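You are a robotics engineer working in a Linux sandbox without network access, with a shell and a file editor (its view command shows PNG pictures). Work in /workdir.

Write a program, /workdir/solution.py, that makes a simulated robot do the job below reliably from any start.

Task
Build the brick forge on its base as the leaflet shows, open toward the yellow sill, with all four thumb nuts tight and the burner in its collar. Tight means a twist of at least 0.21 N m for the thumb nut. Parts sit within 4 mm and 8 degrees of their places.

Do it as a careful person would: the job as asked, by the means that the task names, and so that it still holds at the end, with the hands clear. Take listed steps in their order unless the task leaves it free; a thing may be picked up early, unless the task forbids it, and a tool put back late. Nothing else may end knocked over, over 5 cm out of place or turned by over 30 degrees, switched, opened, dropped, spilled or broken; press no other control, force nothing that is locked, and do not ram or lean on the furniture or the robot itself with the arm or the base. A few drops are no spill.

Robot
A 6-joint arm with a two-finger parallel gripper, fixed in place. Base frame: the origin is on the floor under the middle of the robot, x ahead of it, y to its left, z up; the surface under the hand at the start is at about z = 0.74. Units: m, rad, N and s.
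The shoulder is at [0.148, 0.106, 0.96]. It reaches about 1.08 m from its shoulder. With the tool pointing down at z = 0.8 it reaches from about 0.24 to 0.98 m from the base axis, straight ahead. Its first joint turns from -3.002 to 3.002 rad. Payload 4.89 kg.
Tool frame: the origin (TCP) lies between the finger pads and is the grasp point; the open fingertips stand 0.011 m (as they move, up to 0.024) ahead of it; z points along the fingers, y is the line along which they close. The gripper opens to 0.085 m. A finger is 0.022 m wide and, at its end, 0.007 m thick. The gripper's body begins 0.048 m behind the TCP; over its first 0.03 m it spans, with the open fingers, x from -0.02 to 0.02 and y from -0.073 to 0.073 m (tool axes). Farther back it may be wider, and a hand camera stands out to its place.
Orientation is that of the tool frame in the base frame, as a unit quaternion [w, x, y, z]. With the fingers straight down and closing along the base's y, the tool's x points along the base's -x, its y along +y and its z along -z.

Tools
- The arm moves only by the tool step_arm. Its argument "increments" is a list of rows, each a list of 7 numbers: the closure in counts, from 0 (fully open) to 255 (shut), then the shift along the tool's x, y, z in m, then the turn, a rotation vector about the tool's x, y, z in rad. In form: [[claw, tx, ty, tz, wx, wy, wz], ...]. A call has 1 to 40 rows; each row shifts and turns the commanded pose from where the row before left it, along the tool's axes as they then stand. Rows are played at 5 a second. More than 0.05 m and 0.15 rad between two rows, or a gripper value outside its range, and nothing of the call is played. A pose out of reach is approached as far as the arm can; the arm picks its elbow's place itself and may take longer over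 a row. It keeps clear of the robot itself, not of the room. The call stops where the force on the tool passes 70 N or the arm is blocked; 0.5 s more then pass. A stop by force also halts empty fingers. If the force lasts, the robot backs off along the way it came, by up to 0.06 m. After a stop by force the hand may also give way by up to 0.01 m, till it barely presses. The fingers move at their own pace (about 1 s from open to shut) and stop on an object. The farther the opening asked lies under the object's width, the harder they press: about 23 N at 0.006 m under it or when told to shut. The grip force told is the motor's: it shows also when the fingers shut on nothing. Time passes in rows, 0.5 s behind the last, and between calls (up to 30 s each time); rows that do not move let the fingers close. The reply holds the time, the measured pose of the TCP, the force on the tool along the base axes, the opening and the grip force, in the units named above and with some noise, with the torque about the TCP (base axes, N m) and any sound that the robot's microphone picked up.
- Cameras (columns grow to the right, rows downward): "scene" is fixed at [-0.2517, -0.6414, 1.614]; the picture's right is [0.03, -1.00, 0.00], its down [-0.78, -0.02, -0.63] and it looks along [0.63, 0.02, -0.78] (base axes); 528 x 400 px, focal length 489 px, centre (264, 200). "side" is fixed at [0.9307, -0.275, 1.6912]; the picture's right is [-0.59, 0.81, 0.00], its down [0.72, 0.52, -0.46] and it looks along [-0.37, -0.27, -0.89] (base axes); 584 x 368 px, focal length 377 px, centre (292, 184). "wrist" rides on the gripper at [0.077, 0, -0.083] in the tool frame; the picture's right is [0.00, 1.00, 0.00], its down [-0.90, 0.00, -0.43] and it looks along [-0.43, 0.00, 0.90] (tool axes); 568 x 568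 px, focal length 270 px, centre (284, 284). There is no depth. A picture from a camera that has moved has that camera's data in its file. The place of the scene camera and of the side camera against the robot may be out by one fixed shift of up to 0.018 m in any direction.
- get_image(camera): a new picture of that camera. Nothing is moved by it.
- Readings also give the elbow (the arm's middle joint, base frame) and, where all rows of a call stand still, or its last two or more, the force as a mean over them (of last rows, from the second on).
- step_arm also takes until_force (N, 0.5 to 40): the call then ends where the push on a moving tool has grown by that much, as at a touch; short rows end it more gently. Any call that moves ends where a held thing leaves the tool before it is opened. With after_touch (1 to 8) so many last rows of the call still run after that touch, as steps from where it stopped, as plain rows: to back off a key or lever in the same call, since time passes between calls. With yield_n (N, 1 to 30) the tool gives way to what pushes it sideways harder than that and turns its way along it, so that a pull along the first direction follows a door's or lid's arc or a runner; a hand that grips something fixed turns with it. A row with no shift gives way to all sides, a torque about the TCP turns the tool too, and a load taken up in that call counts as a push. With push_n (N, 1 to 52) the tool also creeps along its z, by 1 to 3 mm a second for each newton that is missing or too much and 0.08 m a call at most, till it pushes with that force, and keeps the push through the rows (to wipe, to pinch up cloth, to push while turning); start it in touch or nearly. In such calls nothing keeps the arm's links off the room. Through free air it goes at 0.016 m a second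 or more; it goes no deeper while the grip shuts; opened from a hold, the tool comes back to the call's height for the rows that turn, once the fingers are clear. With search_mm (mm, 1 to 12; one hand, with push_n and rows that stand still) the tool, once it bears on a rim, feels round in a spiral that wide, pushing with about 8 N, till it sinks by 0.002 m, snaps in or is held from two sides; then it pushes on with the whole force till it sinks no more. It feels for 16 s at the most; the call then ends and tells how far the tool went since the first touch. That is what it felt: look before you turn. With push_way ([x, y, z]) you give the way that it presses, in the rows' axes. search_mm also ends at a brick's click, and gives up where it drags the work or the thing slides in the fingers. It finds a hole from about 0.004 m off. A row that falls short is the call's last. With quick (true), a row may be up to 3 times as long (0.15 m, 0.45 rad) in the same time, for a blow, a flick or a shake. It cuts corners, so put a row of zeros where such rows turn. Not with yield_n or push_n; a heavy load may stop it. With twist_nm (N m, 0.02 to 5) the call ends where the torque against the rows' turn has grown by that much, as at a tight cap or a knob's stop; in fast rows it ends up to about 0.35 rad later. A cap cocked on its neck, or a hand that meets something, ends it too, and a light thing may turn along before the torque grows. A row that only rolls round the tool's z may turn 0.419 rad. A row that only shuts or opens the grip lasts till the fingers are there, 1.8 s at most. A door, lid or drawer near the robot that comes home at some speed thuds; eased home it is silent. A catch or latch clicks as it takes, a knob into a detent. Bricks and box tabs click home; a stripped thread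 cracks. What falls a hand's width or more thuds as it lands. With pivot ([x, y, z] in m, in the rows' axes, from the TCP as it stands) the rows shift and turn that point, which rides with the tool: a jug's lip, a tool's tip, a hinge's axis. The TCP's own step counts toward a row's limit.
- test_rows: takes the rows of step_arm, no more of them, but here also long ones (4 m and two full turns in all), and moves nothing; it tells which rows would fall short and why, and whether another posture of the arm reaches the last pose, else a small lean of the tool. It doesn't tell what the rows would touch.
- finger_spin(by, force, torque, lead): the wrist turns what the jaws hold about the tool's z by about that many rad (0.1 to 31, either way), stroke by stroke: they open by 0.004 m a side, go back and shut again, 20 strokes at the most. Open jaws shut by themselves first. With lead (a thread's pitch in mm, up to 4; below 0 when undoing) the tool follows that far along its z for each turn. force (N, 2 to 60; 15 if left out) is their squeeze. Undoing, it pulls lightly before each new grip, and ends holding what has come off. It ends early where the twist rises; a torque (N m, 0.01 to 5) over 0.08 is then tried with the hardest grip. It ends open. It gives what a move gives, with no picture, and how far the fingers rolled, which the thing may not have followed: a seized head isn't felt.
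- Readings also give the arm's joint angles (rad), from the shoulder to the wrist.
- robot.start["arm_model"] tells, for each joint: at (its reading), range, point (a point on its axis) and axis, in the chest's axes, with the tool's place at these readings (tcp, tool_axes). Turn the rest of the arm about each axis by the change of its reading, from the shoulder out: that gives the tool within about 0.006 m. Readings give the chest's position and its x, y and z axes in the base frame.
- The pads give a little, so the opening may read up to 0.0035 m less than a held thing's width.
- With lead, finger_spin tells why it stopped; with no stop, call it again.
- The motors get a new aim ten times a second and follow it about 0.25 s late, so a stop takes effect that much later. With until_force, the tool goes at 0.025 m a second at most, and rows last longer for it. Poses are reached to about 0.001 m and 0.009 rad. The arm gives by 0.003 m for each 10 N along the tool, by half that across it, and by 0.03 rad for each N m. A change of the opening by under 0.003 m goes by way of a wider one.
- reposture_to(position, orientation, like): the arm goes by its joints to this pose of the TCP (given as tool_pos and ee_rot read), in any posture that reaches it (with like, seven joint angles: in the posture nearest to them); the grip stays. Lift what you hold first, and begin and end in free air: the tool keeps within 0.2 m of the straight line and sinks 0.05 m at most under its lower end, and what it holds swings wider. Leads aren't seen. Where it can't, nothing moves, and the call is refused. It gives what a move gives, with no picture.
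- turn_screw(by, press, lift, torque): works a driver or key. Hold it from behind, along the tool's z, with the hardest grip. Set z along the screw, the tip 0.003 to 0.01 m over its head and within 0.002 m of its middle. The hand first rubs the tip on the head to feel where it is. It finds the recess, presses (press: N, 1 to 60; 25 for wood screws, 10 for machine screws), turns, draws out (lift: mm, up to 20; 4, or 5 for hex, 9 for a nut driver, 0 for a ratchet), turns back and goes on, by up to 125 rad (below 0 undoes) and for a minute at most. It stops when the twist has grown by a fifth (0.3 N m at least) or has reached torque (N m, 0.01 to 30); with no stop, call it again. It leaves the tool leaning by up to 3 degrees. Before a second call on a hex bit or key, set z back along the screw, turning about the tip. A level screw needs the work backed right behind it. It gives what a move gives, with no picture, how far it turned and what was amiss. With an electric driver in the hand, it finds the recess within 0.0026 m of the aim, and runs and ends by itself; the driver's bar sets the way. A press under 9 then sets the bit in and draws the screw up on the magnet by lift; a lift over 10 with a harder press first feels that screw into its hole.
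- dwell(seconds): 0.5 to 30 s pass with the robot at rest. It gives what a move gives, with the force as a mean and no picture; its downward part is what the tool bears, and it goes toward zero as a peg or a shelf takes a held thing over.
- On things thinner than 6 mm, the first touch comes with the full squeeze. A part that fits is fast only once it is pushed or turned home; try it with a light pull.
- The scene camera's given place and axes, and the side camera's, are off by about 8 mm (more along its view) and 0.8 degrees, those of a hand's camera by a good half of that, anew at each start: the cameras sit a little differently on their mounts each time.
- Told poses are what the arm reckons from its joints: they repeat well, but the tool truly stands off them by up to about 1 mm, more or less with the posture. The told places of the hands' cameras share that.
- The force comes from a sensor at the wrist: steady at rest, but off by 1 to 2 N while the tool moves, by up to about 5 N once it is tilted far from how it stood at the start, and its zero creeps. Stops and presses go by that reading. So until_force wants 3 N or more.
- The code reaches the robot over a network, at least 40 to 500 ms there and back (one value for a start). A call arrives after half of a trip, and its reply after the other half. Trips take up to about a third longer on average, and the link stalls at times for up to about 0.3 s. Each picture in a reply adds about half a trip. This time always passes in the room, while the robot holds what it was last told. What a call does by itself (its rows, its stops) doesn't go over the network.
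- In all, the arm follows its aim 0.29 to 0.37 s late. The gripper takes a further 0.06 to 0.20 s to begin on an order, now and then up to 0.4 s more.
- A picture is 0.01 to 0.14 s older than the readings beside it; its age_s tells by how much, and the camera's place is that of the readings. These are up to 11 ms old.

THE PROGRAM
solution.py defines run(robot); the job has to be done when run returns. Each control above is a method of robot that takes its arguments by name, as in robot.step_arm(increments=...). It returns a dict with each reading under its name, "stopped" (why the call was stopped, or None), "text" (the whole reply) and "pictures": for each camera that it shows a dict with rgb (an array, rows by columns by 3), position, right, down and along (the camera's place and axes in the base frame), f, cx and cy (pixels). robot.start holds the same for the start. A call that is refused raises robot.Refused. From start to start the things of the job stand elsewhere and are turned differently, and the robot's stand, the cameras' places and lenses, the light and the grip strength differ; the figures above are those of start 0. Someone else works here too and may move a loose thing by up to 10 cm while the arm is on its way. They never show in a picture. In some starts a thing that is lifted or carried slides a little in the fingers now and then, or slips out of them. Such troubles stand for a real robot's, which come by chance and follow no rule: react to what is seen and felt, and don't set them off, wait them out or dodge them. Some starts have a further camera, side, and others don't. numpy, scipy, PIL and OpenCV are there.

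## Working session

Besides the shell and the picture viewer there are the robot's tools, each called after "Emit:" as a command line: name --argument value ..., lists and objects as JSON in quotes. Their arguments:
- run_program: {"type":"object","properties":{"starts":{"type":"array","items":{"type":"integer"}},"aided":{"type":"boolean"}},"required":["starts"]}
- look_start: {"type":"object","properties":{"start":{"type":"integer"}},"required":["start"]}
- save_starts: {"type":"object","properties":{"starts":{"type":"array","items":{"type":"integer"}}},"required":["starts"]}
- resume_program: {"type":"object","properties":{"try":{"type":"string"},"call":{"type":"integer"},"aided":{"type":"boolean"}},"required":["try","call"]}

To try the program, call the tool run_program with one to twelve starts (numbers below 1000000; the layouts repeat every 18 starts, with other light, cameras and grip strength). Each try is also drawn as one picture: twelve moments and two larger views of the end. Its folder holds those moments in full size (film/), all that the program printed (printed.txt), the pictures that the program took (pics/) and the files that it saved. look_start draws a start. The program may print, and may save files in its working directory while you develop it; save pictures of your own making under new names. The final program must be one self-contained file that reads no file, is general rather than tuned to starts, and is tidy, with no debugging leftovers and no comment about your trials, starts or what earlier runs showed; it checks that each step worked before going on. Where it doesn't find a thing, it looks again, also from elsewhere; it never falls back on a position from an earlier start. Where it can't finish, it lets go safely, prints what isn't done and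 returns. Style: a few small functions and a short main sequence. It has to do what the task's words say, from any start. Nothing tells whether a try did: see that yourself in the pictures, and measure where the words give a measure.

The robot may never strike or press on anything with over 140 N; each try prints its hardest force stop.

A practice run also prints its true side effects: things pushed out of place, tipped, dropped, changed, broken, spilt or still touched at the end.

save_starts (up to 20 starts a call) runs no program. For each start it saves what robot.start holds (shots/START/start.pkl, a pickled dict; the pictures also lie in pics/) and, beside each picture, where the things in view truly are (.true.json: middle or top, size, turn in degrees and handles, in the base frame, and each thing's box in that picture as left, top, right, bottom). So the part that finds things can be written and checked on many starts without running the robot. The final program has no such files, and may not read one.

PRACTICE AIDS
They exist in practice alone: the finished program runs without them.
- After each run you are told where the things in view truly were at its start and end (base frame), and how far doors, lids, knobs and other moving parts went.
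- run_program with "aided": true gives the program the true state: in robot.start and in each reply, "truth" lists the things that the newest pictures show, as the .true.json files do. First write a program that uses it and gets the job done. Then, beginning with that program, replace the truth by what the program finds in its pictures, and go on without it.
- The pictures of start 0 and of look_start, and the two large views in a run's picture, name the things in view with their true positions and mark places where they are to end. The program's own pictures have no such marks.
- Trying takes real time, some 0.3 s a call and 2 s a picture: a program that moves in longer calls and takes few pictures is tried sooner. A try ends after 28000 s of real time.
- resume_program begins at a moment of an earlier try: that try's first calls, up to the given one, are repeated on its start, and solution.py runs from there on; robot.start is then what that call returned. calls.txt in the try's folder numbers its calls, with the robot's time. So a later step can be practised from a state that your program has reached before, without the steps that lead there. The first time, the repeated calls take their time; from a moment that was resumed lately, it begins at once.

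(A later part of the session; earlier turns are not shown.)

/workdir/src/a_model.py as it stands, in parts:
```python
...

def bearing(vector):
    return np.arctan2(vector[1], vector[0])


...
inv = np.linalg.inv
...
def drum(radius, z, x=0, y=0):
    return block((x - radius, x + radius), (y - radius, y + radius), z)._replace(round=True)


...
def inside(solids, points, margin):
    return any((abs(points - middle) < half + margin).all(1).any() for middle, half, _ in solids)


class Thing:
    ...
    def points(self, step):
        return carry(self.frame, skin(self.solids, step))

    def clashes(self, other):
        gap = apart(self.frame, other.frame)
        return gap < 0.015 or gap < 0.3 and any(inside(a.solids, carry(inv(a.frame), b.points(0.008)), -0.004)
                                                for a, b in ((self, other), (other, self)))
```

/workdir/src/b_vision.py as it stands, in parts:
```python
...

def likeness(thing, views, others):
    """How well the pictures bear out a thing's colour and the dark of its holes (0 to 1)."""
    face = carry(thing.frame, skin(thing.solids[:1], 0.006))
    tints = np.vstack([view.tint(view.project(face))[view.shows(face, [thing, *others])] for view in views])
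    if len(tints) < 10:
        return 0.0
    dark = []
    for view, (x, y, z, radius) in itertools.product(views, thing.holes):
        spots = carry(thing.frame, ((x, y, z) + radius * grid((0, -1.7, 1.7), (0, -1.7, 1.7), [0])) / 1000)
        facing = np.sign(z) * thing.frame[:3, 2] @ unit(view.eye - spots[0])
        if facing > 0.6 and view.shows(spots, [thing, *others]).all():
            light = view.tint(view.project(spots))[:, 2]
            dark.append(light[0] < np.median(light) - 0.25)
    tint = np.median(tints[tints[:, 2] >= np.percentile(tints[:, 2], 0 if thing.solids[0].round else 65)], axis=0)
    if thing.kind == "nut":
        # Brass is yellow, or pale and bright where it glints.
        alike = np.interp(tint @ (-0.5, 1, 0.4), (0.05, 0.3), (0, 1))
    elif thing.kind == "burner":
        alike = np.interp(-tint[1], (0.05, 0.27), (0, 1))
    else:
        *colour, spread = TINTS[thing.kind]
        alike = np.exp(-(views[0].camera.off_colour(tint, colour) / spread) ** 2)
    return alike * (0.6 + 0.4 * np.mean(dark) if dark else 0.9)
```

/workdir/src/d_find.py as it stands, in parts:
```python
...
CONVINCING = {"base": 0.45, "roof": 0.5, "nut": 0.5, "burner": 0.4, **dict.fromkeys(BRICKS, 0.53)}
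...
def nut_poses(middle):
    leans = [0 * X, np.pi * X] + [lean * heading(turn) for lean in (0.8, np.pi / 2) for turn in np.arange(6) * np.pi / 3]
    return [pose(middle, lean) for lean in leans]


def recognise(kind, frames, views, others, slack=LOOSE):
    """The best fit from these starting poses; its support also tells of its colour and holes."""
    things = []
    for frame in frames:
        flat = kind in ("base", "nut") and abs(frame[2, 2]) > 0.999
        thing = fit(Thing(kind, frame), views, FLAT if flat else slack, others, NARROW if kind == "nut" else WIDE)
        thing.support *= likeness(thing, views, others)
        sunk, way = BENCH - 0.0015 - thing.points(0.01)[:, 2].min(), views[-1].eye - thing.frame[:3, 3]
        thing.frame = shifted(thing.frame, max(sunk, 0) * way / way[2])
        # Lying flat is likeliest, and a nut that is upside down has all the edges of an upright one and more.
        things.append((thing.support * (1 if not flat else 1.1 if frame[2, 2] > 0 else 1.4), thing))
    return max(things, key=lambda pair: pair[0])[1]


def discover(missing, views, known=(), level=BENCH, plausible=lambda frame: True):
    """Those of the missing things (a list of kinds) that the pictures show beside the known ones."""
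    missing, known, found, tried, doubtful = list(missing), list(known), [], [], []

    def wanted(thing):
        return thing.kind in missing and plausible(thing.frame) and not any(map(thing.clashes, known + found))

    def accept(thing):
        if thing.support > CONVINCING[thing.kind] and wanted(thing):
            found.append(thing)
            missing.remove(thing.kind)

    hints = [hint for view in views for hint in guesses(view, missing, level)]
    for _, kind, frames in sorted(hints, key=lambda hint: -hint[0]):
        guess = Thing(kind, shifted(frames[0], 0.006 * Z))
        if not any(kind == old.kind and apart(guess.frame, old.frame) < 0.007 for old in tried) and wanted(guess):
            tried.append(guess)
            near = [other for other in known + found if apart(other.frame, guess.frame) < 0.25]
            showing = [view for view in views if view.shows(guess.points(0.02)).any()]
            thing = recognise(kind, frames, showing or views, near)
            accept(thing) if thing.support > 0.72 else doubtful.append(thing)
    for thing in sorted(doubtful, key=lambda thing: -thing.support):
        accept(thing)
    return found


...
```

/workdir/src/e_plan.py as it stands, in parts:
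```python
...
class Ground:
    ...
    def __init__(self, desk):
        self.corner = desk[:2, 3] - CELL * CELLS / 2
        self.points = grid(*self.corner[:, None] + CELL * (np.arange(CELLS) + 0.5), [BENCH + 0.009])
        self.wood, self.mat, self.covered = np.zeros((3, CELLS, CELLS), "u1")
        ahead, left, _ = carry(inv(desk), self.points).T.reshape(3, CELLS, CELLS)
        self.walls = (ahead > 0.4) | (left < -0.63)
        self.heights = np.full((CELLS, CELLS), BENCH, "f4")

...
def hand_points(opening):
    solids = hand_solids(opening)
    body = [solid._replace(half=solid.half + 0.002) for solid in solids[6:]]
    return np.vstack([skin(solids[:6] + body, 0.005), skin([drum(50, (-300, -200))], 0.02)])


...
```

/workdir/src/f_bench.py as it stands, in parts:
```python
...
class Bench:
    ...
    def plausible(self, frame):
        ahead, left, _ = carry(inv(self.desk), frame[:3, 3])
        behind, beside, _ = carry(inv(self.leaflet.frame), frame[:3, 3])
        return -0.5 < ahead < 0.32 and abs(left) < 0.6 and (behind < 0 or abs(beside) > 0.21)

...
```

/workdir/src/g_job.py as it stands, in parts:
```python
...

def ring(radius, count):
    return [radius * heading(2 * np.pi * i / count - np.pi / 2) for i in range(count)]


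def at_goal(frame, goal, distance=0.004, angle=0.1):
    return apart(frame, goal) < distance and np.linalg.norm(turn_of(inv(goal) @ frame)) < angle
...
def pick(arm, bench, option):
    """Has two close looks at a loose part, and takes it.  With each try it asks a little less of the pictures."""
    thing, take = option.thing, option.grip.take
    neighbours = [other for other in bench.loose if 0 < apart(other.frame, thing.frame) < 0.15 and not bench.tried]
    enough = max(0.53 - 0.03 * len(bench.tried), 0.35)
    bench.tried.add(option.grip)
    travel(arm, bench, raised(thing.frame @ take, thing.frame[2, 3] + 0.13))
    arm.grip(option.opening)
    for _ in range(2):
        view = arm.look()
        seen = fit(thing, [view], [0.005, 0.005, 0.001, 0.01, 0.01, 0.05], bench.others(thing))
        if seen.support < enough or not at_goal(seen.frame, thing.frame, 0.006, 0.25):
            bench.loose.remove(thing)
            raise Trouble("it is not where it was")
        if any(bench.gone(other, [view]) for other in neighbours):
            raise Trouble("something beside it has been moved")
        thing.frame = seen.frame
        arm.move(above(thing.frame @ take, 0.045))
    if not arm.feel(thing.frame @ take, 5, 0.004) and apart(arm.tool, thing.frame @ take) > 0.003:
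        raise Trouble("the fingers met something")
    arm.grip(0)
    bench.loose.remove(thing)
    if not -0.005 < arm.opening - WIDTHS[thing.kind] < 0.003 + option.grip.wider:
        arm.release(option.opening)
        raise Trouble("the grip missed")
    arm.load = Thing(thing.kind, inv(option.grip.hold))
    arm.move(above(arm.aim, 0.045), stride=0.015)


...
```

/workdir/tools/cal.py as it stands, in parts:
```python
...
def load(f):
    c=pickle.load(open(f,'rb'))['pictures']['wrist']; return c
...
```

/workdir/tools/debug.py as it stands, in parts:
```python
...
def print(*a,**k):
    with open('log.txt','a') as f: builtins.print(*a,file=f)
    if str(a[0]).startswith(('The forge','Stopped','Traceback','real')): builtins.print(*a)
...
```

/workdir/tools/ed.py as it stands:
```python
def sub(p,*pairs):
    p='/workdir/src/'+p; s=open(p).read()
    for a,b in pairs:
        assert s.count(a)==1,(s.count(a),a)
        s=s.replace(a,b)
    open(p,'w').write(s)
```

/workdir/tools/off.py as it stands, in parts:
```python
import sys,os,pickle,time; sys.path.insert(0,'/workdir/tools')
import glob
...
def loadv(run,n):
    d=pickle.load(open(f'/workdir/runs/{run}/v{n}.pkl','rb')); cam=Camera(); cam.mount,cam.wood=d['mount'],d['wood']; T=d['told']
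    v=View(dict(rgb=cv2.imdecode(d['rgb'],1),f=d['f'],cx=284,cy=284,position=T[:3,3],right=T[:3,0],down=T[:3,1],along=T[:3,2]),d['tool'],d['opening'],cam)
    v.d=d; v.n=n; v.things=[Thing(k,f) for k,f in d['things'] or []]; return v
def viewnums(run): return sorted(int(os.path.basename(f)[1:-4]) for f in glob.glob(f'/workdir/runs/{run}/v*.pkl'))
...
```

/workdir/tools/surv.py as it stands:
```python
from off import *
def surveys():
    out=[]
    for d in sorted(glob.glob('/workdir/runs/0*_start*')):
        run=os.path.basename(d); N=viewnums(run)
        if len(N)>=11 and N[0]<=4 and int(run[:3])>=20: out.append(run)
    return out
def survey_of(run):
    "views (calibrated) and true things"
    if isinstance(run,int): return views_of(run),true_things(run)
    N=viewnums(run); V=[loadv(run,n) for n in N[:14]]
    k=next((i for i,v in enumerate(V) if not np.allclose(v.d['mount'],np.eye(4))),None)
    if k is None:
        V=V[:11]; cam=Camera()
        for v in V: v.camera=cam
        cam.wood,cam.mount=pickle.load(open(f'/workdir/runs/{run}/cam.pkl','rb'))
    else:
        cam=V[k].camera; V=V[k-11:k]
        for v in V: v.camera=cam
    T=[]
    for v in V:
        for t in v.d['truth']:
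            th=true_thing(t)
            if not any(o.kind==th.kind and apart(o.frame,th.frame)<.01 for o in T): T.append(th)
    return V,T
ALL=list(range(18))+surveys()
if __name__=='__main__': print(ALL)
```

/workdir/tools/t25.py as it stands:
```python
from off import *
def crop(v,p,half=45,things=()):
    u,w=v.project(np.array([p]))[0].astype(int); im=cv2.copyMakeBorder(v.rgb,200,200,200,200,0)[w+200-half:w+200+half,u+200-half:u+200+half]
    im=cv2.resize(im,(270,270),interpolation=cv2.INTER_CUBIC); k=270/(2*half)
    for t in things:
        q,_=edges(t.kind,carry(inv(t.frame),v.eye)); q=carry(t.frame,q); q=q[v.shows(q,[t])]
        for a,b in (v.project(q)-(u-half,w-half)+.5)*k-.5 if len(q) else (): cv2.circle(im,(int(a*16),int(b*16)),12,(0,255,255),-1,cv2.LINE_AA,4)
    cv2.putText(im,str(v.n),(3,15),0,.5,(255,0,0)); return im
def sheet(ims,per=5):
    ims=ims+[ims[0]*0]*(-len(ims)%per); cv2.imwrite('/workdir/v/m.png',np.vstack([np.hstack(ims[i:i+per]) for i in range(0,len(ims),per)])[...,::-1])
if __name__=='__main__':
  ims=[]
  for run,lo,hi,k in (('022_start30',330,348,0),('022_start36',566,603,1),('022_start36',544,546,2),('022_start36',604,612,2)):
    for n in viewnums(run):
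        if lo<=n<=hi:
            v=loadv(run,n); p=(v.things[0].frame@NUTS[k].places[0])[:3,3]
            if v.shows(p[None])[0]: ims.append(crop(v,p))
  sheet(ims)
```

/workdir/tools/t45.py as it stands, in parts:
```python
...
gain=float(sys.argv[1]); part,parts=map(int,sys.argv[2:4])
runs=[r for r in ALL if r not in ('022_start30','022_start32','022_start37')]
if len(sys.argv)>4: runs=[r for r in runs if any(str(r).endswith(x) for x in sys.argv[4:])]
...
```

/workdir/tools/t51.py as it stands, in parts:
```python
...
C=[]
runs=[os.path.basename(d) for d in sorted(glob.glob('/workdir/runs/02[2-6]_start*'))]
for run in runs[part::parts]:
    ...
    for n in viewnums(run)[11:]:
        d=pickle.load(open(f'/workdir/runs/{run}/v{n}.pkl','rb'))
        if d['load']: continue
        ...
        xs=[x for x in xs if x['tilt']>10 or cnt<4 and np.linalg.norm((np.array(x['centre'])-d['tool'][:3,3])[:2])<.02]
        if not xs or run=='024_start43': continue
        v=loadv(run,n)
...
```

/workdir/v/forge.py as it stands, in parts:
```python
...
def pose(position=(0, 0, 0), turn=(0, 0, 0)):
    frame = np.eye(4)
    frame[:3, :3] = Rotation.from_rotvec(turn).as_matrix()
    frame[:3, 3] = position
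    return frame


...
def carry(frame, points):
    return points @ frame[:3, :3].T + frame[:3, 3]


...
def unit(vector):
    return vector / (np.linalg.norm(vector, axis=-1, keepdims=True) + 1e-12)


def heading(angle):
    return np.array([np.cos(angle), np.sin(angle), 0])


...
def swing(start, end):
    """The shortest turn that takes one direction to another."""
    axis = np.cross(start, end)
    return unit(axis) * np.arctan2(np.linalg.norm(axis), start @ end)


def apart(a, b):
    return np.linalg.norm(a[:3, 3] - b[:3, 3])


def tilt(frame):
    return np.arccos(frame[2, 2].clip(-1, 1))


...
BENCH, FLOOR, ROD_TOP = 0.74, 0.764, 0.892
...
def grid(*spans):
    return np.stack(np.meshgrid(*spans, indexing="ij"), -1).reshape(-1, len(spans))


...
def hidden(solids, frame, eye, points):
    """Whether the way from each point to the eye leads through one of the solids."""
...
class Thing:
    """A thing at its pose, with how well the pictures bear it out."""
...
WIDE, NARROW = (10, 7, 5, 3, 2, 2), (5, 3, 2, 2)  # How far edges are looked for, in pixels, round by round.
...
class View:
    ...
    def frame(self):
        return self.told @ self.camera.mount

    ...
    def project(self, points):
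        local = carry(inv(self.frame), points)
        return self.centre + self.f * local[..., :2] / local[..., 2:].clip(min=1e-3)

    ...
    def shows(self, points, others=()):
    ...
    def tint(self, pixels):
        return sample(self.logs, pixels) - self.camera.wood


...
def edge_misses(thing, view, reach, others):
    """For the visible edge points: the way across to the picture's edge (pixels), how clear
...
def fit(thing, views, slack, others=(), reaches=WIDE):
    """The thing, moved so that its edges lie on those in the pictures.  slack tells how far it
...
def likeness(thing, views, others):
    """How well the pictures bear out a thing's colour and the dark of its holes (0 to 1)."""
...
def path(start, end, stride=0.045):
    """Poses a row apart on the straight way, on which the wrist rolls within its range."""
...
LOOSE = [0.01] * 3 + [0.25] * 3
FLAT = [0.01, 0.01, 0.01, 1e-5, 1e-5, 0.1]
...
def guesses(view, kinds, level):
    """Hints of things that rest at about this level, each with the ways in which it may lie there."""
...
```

View /workdir/v/m.png

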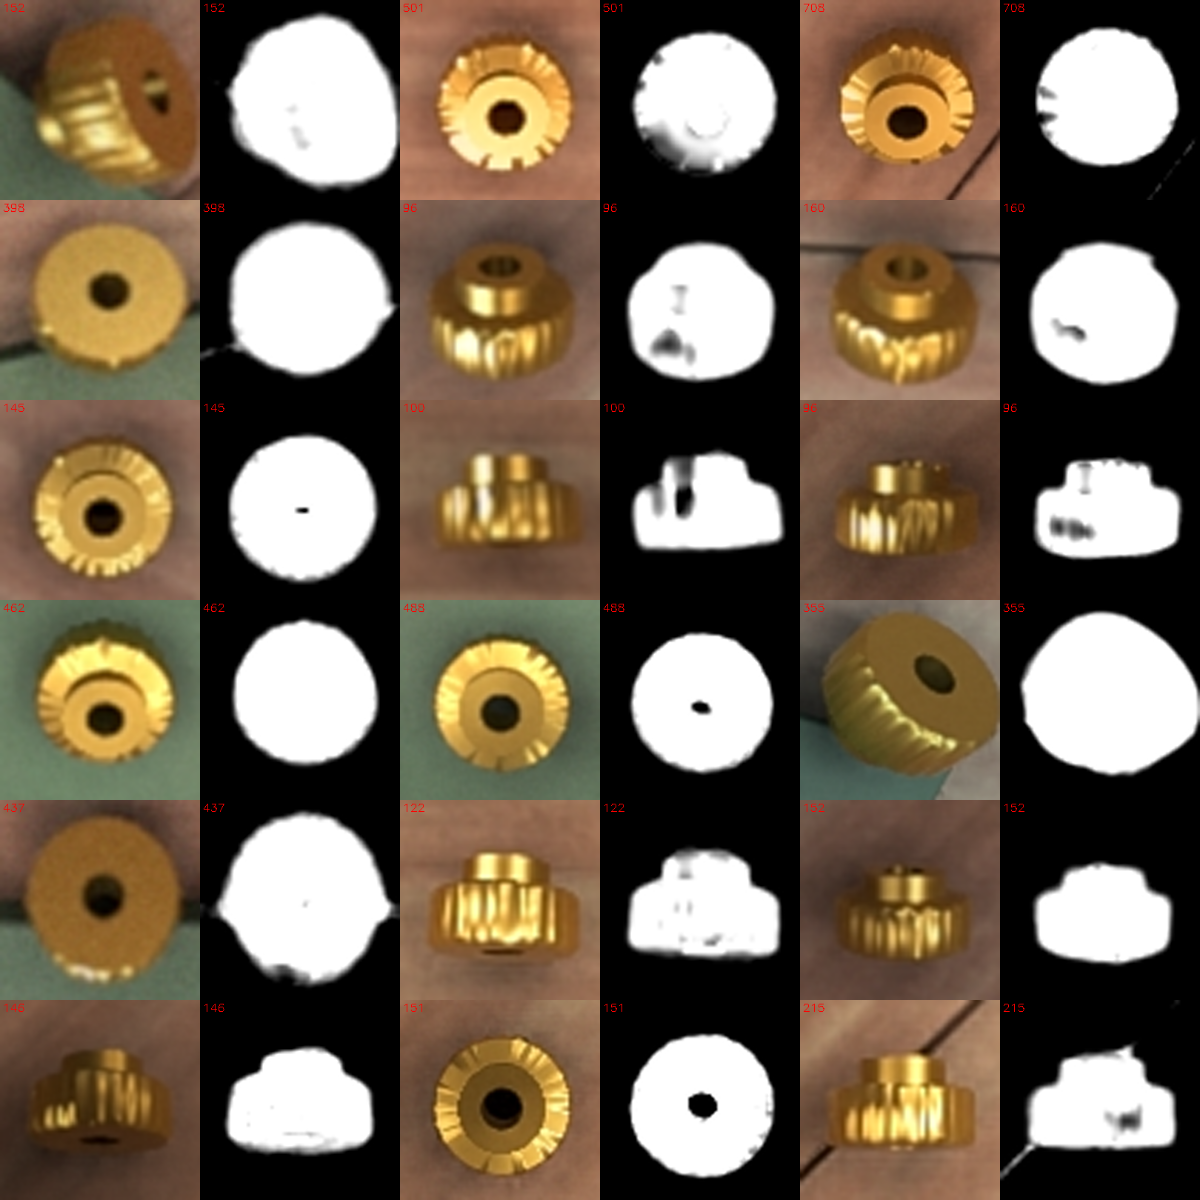

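```bash
cd /workdir && cat > tools/t56.py <<'E'
# candidate features for nut attitude
from surv import *
part=int(sys.argv[1])
def feats(t,V):
    I=U=0; sm=[]
    for v in V:
        p=t.frame[:3,3]; facing=unit(v.eye-p); span=np.linspace(-.024,.024,33)
        scr=carry(pose(p-.02*facing,swing(Z,facing)),grid(span,span,[0]))
        free=v.shows(scr)
        if not free.any(): continue
        scr=scr[free]; cov=hidden(t.solids,t.frame,v.eye,scr); _,g,l=v.tint(v.project(scr)).T
        br=np.interp(g+.35*(l-.3).clip(0,1),(.1,.4),(0,1)); w=1/np.linalg.norm(v.eye-p)
        I+=w*(br*cov).sum(); U+=w*np.maximum(br,cov).sum()
        if t.frame[:3,2]@facing>.5:
            f=carry(t.frame,np.array([r*heading(a)+.008*Z for r in (.007,.009,.011) for a in np.arange(16)*np.pi/8])); f=f[v.shows(f)]
            if len(f)>20: l=v.tint(v.project(f))[:,2]; sm.append((np.std(l),np.linalg.norm(v.eye-p)))
    return I/max(U,1e-9),sm
def poses(m): return [pose(m,l) for l in [0*X,np.pi*X]+[lean*heading(a) for lean,k in ((.8,6),(np.pi/2,12)) for a in np.arange(k)*2*np.pi/k]]
def case(tag,V,p,tl):
    V=[v for v in V if v.shows(p[None])[0]]
    H=sorted((h for v in V for h in guesses(v,['nut'],BENCH) if np.linalg.norm(h[2][0][:3,3]-p)<.03),key=lambda h:-h[0])
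    L=[]
    if H:
        for f in poses(H[0][2][0][:3,3]):
            flat=abs(f[2,2])>.999; t=fit(Thing('nut',f),V,FLAT if flat else LOOSE,(),NARROW)
            iou,sm=feats(t,V)
            L.append(dict(frame=t.frame,s=t.support,like=likeness(t,V,()),flat=flat,iou=iou,sm=sm,N=sum(len(edge_misses(t,v,2,())) for v in V)))
    R.append((tag,p,tl,L))
R=[]
runs=[os.path.basename(d) for d in sorted(glob.glob('/workdir/runs/02[2-6]_start*'))]
for run in runs[part::2]:
    if run=='024_start43': continue
    N=viewnums(run)[11:]; cnt=0; seen=Counter()
    D={n:pickle.load(open(f'/workdir/runs/{run}/v{n}.pkl','rb')) for n in N}
    rnd=lambda d:d['opening']>.08 and abs(d['tool'][2,3]-1.05)<.01
    i=1
    while i<len(N)-1:
        a,b=D[N[i]],D[N[i+1]]
        if rnd(a) and rnd(b) and N[i+1]-N[i]<=3 and apart(a['tool'],b['tool'])<.1:
            for x in b['truth']:
                p=np.array(x['centre'])
                if 'nut' in x['name'] and p[2]<.8 and (x['tilt']>10 or cnt<3) and seen[tuple(p.round(2))]<3:
                    V=[loadv(run,n) for n in N[i:i+2]]
                    if all(v.shows(p[None])[0] for v in V):
                        cnt+=x['tilt']<=10; seen[tuple(p.round(2))]+=1; case(('pair',run,N[i:i+2]),V,p,x['tilt'])
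                        c=D[N[i-1]]
                        if not c['load'] and np.linalg.norm(c['tool'][:3,3]-p)<.16 and any(np.linalg.norm(y['centre']-p)<.001 for y in c['truth']):
                            case(('trio',run,N[i-1:i+2]),[loadv(run,N[i-1])]+V,p,x['tilt'])
            i+=1
        i+=1
for run in [r for r in ALL if r not in ('022_start30','022_start32','022_start37')][part::2]:
    V,T=survey_of(run)
    for t in T:
        if t.kind=='nut': case(('survey',run,0),V[:7],t.frame[:3,3],t.tilt)
pickle.dump(R,open(f'/workdir/v/cand{part}.pkl','wb')); print(len(R))
E
cat > tools/t57.py <<'E'
from surv import *
R=sum((pickle.load(open(f'/workdir/v/cand{p}.pkl','rb')) for p in (0,1)),[])
def ok(f,p,tl): return bool(np.linalg.norm(f['frame'][:3,3]-p)<.004 and abs(np.degrees(tilt(f['frame']))-tl)<14)
w=lambda f:1 if not f['flat'] else 1.1 if f['frame'][2,2]>0 else 1.4
sm=lambda f,a=.06,b=.2,c=.6:np.mean([np.interp(s,(a,b),(1,c)) for s,d in f['sm']]) if f['sm'] else .95
S=lambda f:f['s']*f['like']
rules={'now':lambda f:S(f)*w(f),'iou':lambda f:f['iou'],'S iou':lambda f:S(f)*f['iou'],'S iou2':lambda f:S(f)*f['iou']**2,'S iou4':lambda f:S(f)*f['iou']**4,'S iou4 w':lambda f:S(f)*f['iou']**4*w(f),
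'S iou2 sm':lambda f:S(f)*f['iou']**2*sm(f),'S iou4 sm':lambda f:S(f)*f['iou']**4*sm(f),'S iou4 sm fl':lambda f:S(f)*f['iou']**4*sm(f)*(1.15 if f['flat'] else 1),'S iou8 sm fl':lambda f:S(f)*f['iou']**8*sm(f)*(1.15 if f['flat'] else 1),
'S iou4 sm.4 fl':lambda f:S(f)*f['iou']**4*sm(f,c=.4)*(1.15 if f['flat'] else 1),'S iou4 N':lambda f:S(f)*f['iou']**4*f['N']**.5*(1.15 if f['flat'] else 1)}
if __name__=='__main__':
  for kind in 'pair','trio','survey':
    print(kind,'no hint',sum(not L for tag,p,tl,L in R if tag[0]==kind))
    for name,rule in list(rules.items())+[('any',None)]:
        res={}
        for tag,p,tl,L in R:
            if tag[0]!=kind or not L: continue
            r=res.setdefault(int(round(tl/45))*45,[0,0,0]); r[2]+=1
            if rule: f=max(L,key=rule); r[0]+=ok(f,p,tl); r[1]+=ok(f,p,tl) and bool(S(f)>.5)
            else: r[0]+=any(ok(f,p,tl) for f in L)
        print(f'  {name:15}',*[f'{k}: {a}({b})/{c}' for k,(a,b,c) in sorted(res.items())],sep='  ')
E
cd tools && time (python3 t56.py 0 & python3 t56.py 1; wait) && python3 t57.py
```

```text
172
188
pair no hint 1
  now              0: 69(69)/72  45: 3(2)/7  90: 27(26)/32  180: 16(16)/16
  iou              0: 51(51)/72  45: 4(3)/7  90: 24(22)/32  180: 9(9)/16
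  S iou            0: 69(69)/72  45: 6(4)/7  90: 30(27)/32  180: 10(10)/16
  S iou2           0: 69(69)/72  45: 6(4)/7  90: 31(27)/32  180: 10(10)/16
  S iou4           0: 69(69)/72  45: 6(4)/7  90: 31(27)/32  180: 9(9)/16
  S iou4 w         0: 69(69)/72  45: 6(4)/7  90: 31(27)/32  180: 16(16)/16
  S iou2 sm        0: 69(69)/72  45: 6(4)/7  90: 31(27)/32  180: 14(14)/16
  S iou4 sm        0: 69(69)/72  45: 6(4)/7  90: 31(27)/32  180: 14(14)/16
  S iou4 sm fl     0: 69(69)/72  45: 6(4)/7  90: 31(27)/32  180: 14(14)/16
  S iou8 sm fl     0: 69(69)/72  45: 6(4)/7  90: 29(25)/32  180: 14(14)/16
  S iou4 sm.4 fl   0: 69(69)/72  45: 6(4)/7  90: 31(27)/32  180: 14(14)/16
  S iou4 N         0: 69(69)/72  45: 6(4)/7  90: 31(27)/32  180: 16(16)/16
  any              0: 69(0)/72  45: 6(0)/7  90: 32(0)/32  180: 16(0)/16
trio no hint 0
  now              0: 12(12)/12  45: 2(2)/2  90: 9(8)/10  180: 2(2)/4
  iou              0: 7(7)/12  45: 2(2)/2  90: 7(6)/10  180: 1(1)/4
  S iou            0: 12(12)/12  45: 2(2)/2  90: 9(8)/10  180: 2(2)/4
  S iou2           0: 12(12)/12  45: 2(2)/2  90: 9(8)/10  180: 2(2)/4
  S iou4           0: 11(11)/12  45: 2(2)/2  90: 9(8)/10  180: 1(1)/4
  S iou4 w         0: 11(11)/12  45: 2(2)/2  90: 9(8)/10  180: 2(2)/4
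  S iou2 sm        0: 12(12)/12  45: 2(2)/2  90: 8(7)/10  180: 2(2)/4
  S iou4 sm        0: 12(12)/12  45: 2(2)/2  90: 8(7)/10  180: 2(2)/4
  S iou4 sm fl     0: 12(12)/12  45: 2(2)/2  90: 8(7)/10  180: 2(2)/4
  S iou8 sm fl     0: 11(11)/12  45: 2(2)/2  90: 8(7)/10  180: 2(2)/4
  S iou4 sm.4 fl   0: 12(12)/12  45: 2(2)/2  90: 8(7)/10  180: 2(2)/4
  S iou4 N         0: 11(11)/12  45: 2(2)/2  90: 9(8)/10  180: 2(2)/4
  any              0: 12(0)/12  45: 2(0)/2  90: 10(0)/10  180: 2(0)/4
survey no hint 1
  now              0: 194(194)/194  45: 8(8)/9
  iou              0: 133(133)/194  45: 9(8)/9
  S iou            0: 194(194)/194  45: 8(8)/9
  S iou2           0: 194(194)/194  45: 8(8)/9
  S iou4           0: 194(194)/194  45: 9(8)/9
  S iou4 w         0: 194(194)/194  45: 9(8)/9
  S iou2 sm        0: 194(194)/194  45: 8(8)/9
  S iou4 sm        0: 194(194)/194  45: 8(8)/9
  S iou4 sm fl     0: 194(194)/194  45: 8(8)/9
  S iou8 sm fl     0: 194(194)/194  45: 9(8)/9
  S iou4 sm.4 fl   0: 194(194)/194  45: 8(8)/9
  S iou4 N         0: 194(194)/194  45: 9(8)/9
  any              0: 194(0)/194  45: 9(0)/9
real	3m25.788s
user	6m27.049s
sys	0m1.906s
```

```bash
cd /workdir && cat > /tmp/e1.py <<'E'
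import sys; sys.path.insert(0,'/workdir/tools')
from ed import sub
sub('src/b_vision.py',('''def likeness(thing, views, others):''','''def yellow_cover(nut, views):
    """How well a nut's outline covers the yellow and the glints round it (0 to 1)."""
    both = either = 1e-9
    for view in views:
        middle, span = nut.frame[:3, 3], np.linspace(-0.024, 0.024, 33)
        facing = unit(view.eye - middle)
        screen = carry(pose(middle - 0.02 * facing, swing(Z, facing)), grid(span, span, [0]))
        _, green, light = view.tint(view.project(screen)).T
        yellow = np.interp(green + 0.35 * (light - 0.3).clip(0, 1), (0.1, 0.4), (0, 1))
        covered, free = hidden(nut.solids, nut.frame, view.eye, screen), view.shows(screen)
        both, either = both + free @ (yellow * covered), either + free @ np.maximum(yellow, covered)
    return both / either


def likeness(thing, views, others):'''))
sub('src/d_find.py',('''    leans = [0 * X, np.pi * X] + [lean * heading(turn) for lean in (0.8, np.pi / 2) for turn in np.arange(6) * np.pi / 3]
    return [pose(middle, lean) for lean in leans]
''','''    """A nut's ways to lie: upright, upside down, leaning and on its rim."""
    return [pose(middle, lean) for lean in [0 * X, np.pi * X, *ring(0.8, 6), *ring(np.pi / 2, 12)]]
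'''),('''        thing.support *= likeness(thing, views, others)
''','''        thing.support *= likeness(thing, views, others)
        # Lying flat is likeliest, and a nut that is upside down has all the edges of an upright one and more.
        merit = thing.support * (1 if not flat else 1.1 if frame[2, 2] > 0 else 1.4)
        things.append((merit * yellow_cover(thing, views) ** 3 if kind == "nut" else merit, thing))
'''),('''        # Lying flat is likeliest, and a nut that is upside down has all the edges of an upright one and more.
        things.append((thing.support * (1 if not flat else 1.1 if frame[2, 2] > 0 else 1.4), thing))
''',''),('''            thing = recognise(kind, frames, showing or views, near)
''','''            thing = recognise(kind, frames, showing or views, near)
            if kind == "nut" and 0.3 < thing.support < 0.8:
                thing = recognise(kind, [thing.frame, *nut_poses(thing.frame[:3, 3])], showing or views, near)
'''))
sub('src/g_job.py',('''def ring(radius, count):
    return [radius * heading(2 * np.pi * i / count - np.pi / 2) for i in range(count)]


''',''))
sub('src/a_model.py',('''def bearing(vector):''','''def ring(radius, count):
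    return [radius * heading(2 * np.pi * i / count - np.pi / 2) for i in range(count)]


def bearing(vector):'''),('''        return gap < 0.015 or gap < 0.3 and any(inside(a.solids, carry(inv(a.frame), b.points(0.008)), -0.004)
                                                for a, b in ((self, other), (other, self)))''','''        return gap < (0.027 if self.kind == other.kind else 0.015) or gap < 0.3 and any(
            inside(a.solids, carry(inv(a.frame), b.points(0.008)), -0.004) for a, b in ((self, other), (other, self)))'''))
sub('src/e_plan.py',('drum(50, (-300, -200))','drum(60, (-345, -200))'),('(left < -0.63)','(left < -0.62)'))
sub('src/f_bench.py',('(behind < 0 or abs','(behind < -0.006 or abs'))
sub('src/g_job.py',('enough = max(0.53 - 0.03 * len(bench.tried), 0.35)','enough = max(CONVINCING[thing.kind] - 0.03 * len(bench.tried), 0.33)'))
E
python3 /tmp/e1.py; cat > tools/t58.py <<'E'
from surv import *
R=sum((pickle.load(open(f'/workdir/v/cand{p}.pkl','rb')) for p in (0,1)),[]); res={}
R=[r for r in R if r[0][0]!='survey' and (r[2]>10 or r[0][0]=='trio' or not any(np.linalg.norm(f['frame'][:3,3]-r[1])<.004 for f in r[3]))][int(sys.argv[1])::2]
for tag,p,tl,L in R:
    V=[loadv(tag[1],n) for n in tag[2]]; fo=discover(['nut'],V,plausible=lambda F:np.linalg.norm(F[:3,3]-p)<.03)
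    k='none' if not fo else 'ok' if np.linalg.norm(fo[0].frame[:3,3]-p)<.004 and abs(np.degrees(tilt(fo[0].frame))-tl)<14 else 'off'
    res.setdefault((tag[0],int(round(tl/45))*45),Counter())[k]+=1
    if k!='ok': print(tag,tl,p,fo and (np.round((fo[0].frame[:3,3]-p)*1000,1),round(np.degrees(tilt(fo[0].frame))),round(fo[0].support,2)))
print({k:dict(v) for k,v in sorted(res.items())})
E
cd tools && time (python3 t58.py 0 > /tmp/o0 & python3 t58.py 1 >/tmp/o1; wait); cat /tmp/o0 /tmp/o1 | sed 's/np.float64//g; s/array//g'
```

```text
('pair', '022_start30', [384, 387]) 50 [ 0.758 -0.302  0.753] []
('pair', '022_start30', [700, 703]) 50 [ 0.758 -0.302  0.753] []
('pair', '022_start29', [714, 717]) 90 [ 0.383 -0.507  0.755] []
('pair', '024_start30', [431, 434]) 50 [ 0.758 -0.302  0.753] (([0.7, 1.1, 3.3]), 91, (0.54))
('pair', '024_start30', [441, 444]) 50 [ 0.758 -0.302  0.753] (([0.9, 1.2, 2.3]), 91, (0.57))
('pair', '025_start54', [95, 98]) 0 [ 0.733 -0.188  0.748] []
('pair', '026_start60', [139, 142]) 90 [ 0.194 -0.489  0.755] []
('trio', '026_start63', [81, 84, 87]) 90 [ 0.155 -0.554  0.755] []
{('pair', 0): {'none': 1}, ('pair', 45): {'none': 2, 'off': 2}, ('pair', 90): {'ok': 12, 'none': 2}, ('pair', 180): {'ok': 10}, ('trio', 0): {'ok': 8}, ('trio', 90): {'ok': 5, 'none': 1}, ('trio', 180): {'ok': 1}}
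('pair', '022_start30', [604, 607]) 50 [ 0.758 -0.302  0.753] (([-4.6,  1.1,  2.7]), 49, (0.5))
('pair', '022_start35', [341, 344]) 0 [0.784 0.005 0.748] []
('pair', '025_start60', [144, 147]) 90 [ 0.439 -0.408  0.755] (([1.4, 1. , 4.5]), 99, (0.67))
('pair', '025_start71', [74, 77]) 90 [0.336 0.162 0.755] (([ 3.4,  1.3, -2.3]), 86, (0.52))
('trio', '026_start62', [100, 103, 106]) 90 [0.324 0.185 0.755] []
('trio', '022_start29', [464, 468, 471]) 180 [0.701 0.194 0.757] (([-0.4, -0.1, -5.4]), 0, (0.67))
('trio', '022_start29', [476, 480, 483]) 180 [0.701 0.194 0.757] (([-0.2,  0. , -5.9]), 0, (0.65))
('pair', '022_start29', [706, 709]) 90 [ 0.383 -0.507  0.755] []
('pair', '022_start32', [390, 393]) 0 [ 0.583 -0.159  0.748] []
('pair', '026_start54', [125, 128]) 0 [ 0.585 -0.294  0.748] []
('trio', '026_start60', [78, 81, 84]) 90 [ 0.194 -0.489  0.755] []
('pair', '026_start60', [151, 154]) 90 [ 0.194 -0.489  0.755] (([-1. , -1.3, -4.6]), 41, (0.5))
{('pair', 0): {'none': 3}, ('pair', 45): {'off': 1, 'ok': 2}, ('pair', 90): {'ok': 14, 'off': 3, 'none': 1}, ('pair', 180): {'ok': 6}, ('trio', 0): {'ok': 4}, ('trio', 45): {'ok': 2}, ('trio', 90): {'none': 2, 'ok': 2}, ('trio', 180): {'off': 2, 'ok': 1}}Traceback (most recent call last):
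  File "/tmp/e1.py", line 3, in <module>
    sub('src/b_vision.py',('''def likeness(thing, views, others):''','''def yellow_cover(nut, views):
    ~~~^^^^^^^^^^^^^^^^^^^^^^^^^^^^^^^^^^^^^^^^^^^^^^^^^^^^^^^^^^^^^^^^^^^^^^^^^^^^^^^^^^^^^^^^^^^^^^
        """How well a nut's outline covers the yellow and the glints round it (0 to 1)."""
        ^^^^^^^^^^^^^^^^^^^^^^^^^^^^^^^^^^^^^^^^^^^^^^^^^^^^^^^^^^^^^^^^^^^^^^^^^^^^^^^^^^
    ...<11 lines>...
    
    
    def likeness(thing, views, others):'''))
    ^^^^^^^^^^^^^^^^^^^^^^^^^^^^^^^^^^^^^^^^
  File "/workdir/tools/ed.py", line 2, in sub
    p='/workdir/src/'+p; s=open(p).read()
                           ~~~~^^^
FileNotFoundError: [Errno 2] No such file or directory: '/workdir/src/src/b_vision.py'

real	0m18.984s
user	0m36.810s
sys	0m0.236s
```

```bash
cd /workdir && sed -i "s#sub('src/#sub('#" /tmp/e1.py && python3 /tmp/e1.py && cd tools && time (python3 t58.py 0 > /tmp/o0 & python3 t58.py 1 >/tmp/o1; wait); cat /tmp/o0 /tmp/o1 | sed 's/np.float64//g; s/array//g'
```

```text
('pair', '022_start30', [384, 387]) 50 [ 0.758 -0.302  0.753] (([ 1.6, -1.1, -0.4]), 91, (0.56))
('pair', '022_start30', [700, 703]) 50 [ 0.758 -0.302  0.753] []
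('pair', '022_start29', [714, 717]) 90 [ 0.383 -0.507  0.755] []
('pair', '024_start30', [431, 434]) 50 [ 0.758 -0.302  0.753] []
('pair', '024_start30', [441, 444]) 50 [ 0.758 -0.302  0.753] (([ 2.9, -0. , -0.8]), 64, (0.55))
('pair', '025_start54', [95, 98]) 0 [ 0.733 -0.188  0.748] []
('pair', '026_start60', [139, 142]) 90 [ 0.194 -0.489  0.755] []
('trio', '026_start63', [81, 84, 87]) 90 [ 0.155 -0.554  0.755] []
{('pair', 0): {'none': 1}, ('pair', 45): {'off': 2, 'none': 2}, ('pair', 90): {'ok': 12, 'none': 2}, ('pair', 180): {'ok': 10}, ('trio', 0): {'ok': 8}, ('trio', 90): {'ok': 5, 'none': 1}, ('trio', 180): {'ok': 1}}
('pair', '022_start30', [604, 607]) 50 [ 0.758 -0.302  0.753] []
('pair', '022_start35', [341, 344]) 0 [0.784 0.005 0.748] []
('trio', '022_start29', [464, 468, 471]) 180 [0.701 0.194 0.757] (([-0.3, -0.1, -5.5]), 0, (0.66))
('trio', '022_start29', [476, 480, 483]) 180 [0.701 0.194 0.757] (([-0.2,  0. , -5.9]), 0, (0.66))
('pair', '022_start29', [706, 709]) 90 [ 0.383 -0.507  0.755] []
('pair', '022_start32', [390, 393]) 0 [ 0.583 -0.159  0.748] []
('trio', '024_start30', [427, 431, 434]) 50 [ 0.758 -0.302  0.753] []
('trio', '024_start30', [437, 441, 444]) 50 [ 0.758 -0.302  0.753] []
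('pair', '026_start54', [125, 128]) 0 [ 0.585 -0.294  0.748] []
('trio', '026_start60', [78, 81, 84]) 90 [ 0.194 -0.489  0.755] []
('pair', '026_start60', [151, 154]) 90 [ 0.194 -0.489  0.755] []
{('pair', 0): {'none': 3}, ('pair', 45): {'none': 1, 'ok': 2}, ('pair', 90): {'ok': 16, 'none': 2}, ('pair', 180): {'ok': 6}, ('trio', 0): {'ok': 4}, ('trio', 45): {'none': 2}, ('trio', 90): {'ok': 3, 'none': 1}, ('trio', 180): {'off': 2, 'ok': 1}}
real	0m47.007s
user	1m32.224s
sys	0m0.253s
```

```bash
cd /workdir && cat > tools/t59.py <<'E'
from t25 import *
ims=[]
for run,ns,p in (('024_start30',(427,431,434),(.758,-.302,.753)),('022_start29',(714,717),(.383,-.507,.755)),('026_start60',(78,81,84),(.194,-.489,.755)),('022_start29',(464,468,471),(.701,.194,.757)),('026_start63',(81,84,87),(.155,-.554,.755)),('025_start54',(95,98),(.733,-.188,.748)),('022_start35',(341,344),(.784,.005,.748)),('022_start32',(390,393),(.583,-.159,.748))):
    V=[loadv(run,n) for n in ns]; p=np.array(p); H=[h for v in V for h in guesses(v,['nut'],BENCH) if np.linalg.norm(h[2][0][:3,3]-p)<.03]
    r=recognise('nut',nut_poses(p),V,[])
    print(run,ns,len(H),np.round((r.frame[:3,3]-p)*1000,1),round(np.degrees(tilt(r.frame))),'sup',round(r.support,2),'like',round(likeness(r,V,[]),2),'cover',round(yellow_cover(r,V),2))
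    for v in (V+V)[:3]: ims.append(crop(v,p,int(max(20,7.5/np.linalg.norm(v.eye-p))),[r]))
sheet([cv2.resize(i,(220,220)) for i in ims],6)
E
cd tools && python3 t59.py
```

```text
024_start30 (427, 431, 434) 9 [ 0.6 -0.3 -0.4] 52 sup 0.41 like 0.64 cover 0.87
022_start29 (714, 717) 6 [-0.4  0.2 -0.3] 89 sup 0.38 like 0.48 cover 0.8
026_start60 (78, 81, 84) 9 [-0.7  0.3 -1. ] 89 sup 0.36 like 0.51 cover 0.8
022_start29 (464, 468, 471) 8 [-0.5 -0.2  0.2] 180 sup 0.82 like 1.0 cover 0.74
026_start63 (81, 84, 87) 7 [ 0.1  0.1 -0.3] 88 sup 0.45 like 0.65 cover 0.8
025_start54 (95, 98) 3 [ 1.9  0.6 -0.8] 0 sup 0.95 like 1.0 cover 0.33
022_start35 (341, 344) 0 [-6.4 -2.6  7.8] 82 sup 0.18 like 0.56 cover 0.14
022_start32 (390, 393) 1 [ 0.4 -0.3 -0.3] 0 sup 0.88 like 1.0 cover 0.61
```

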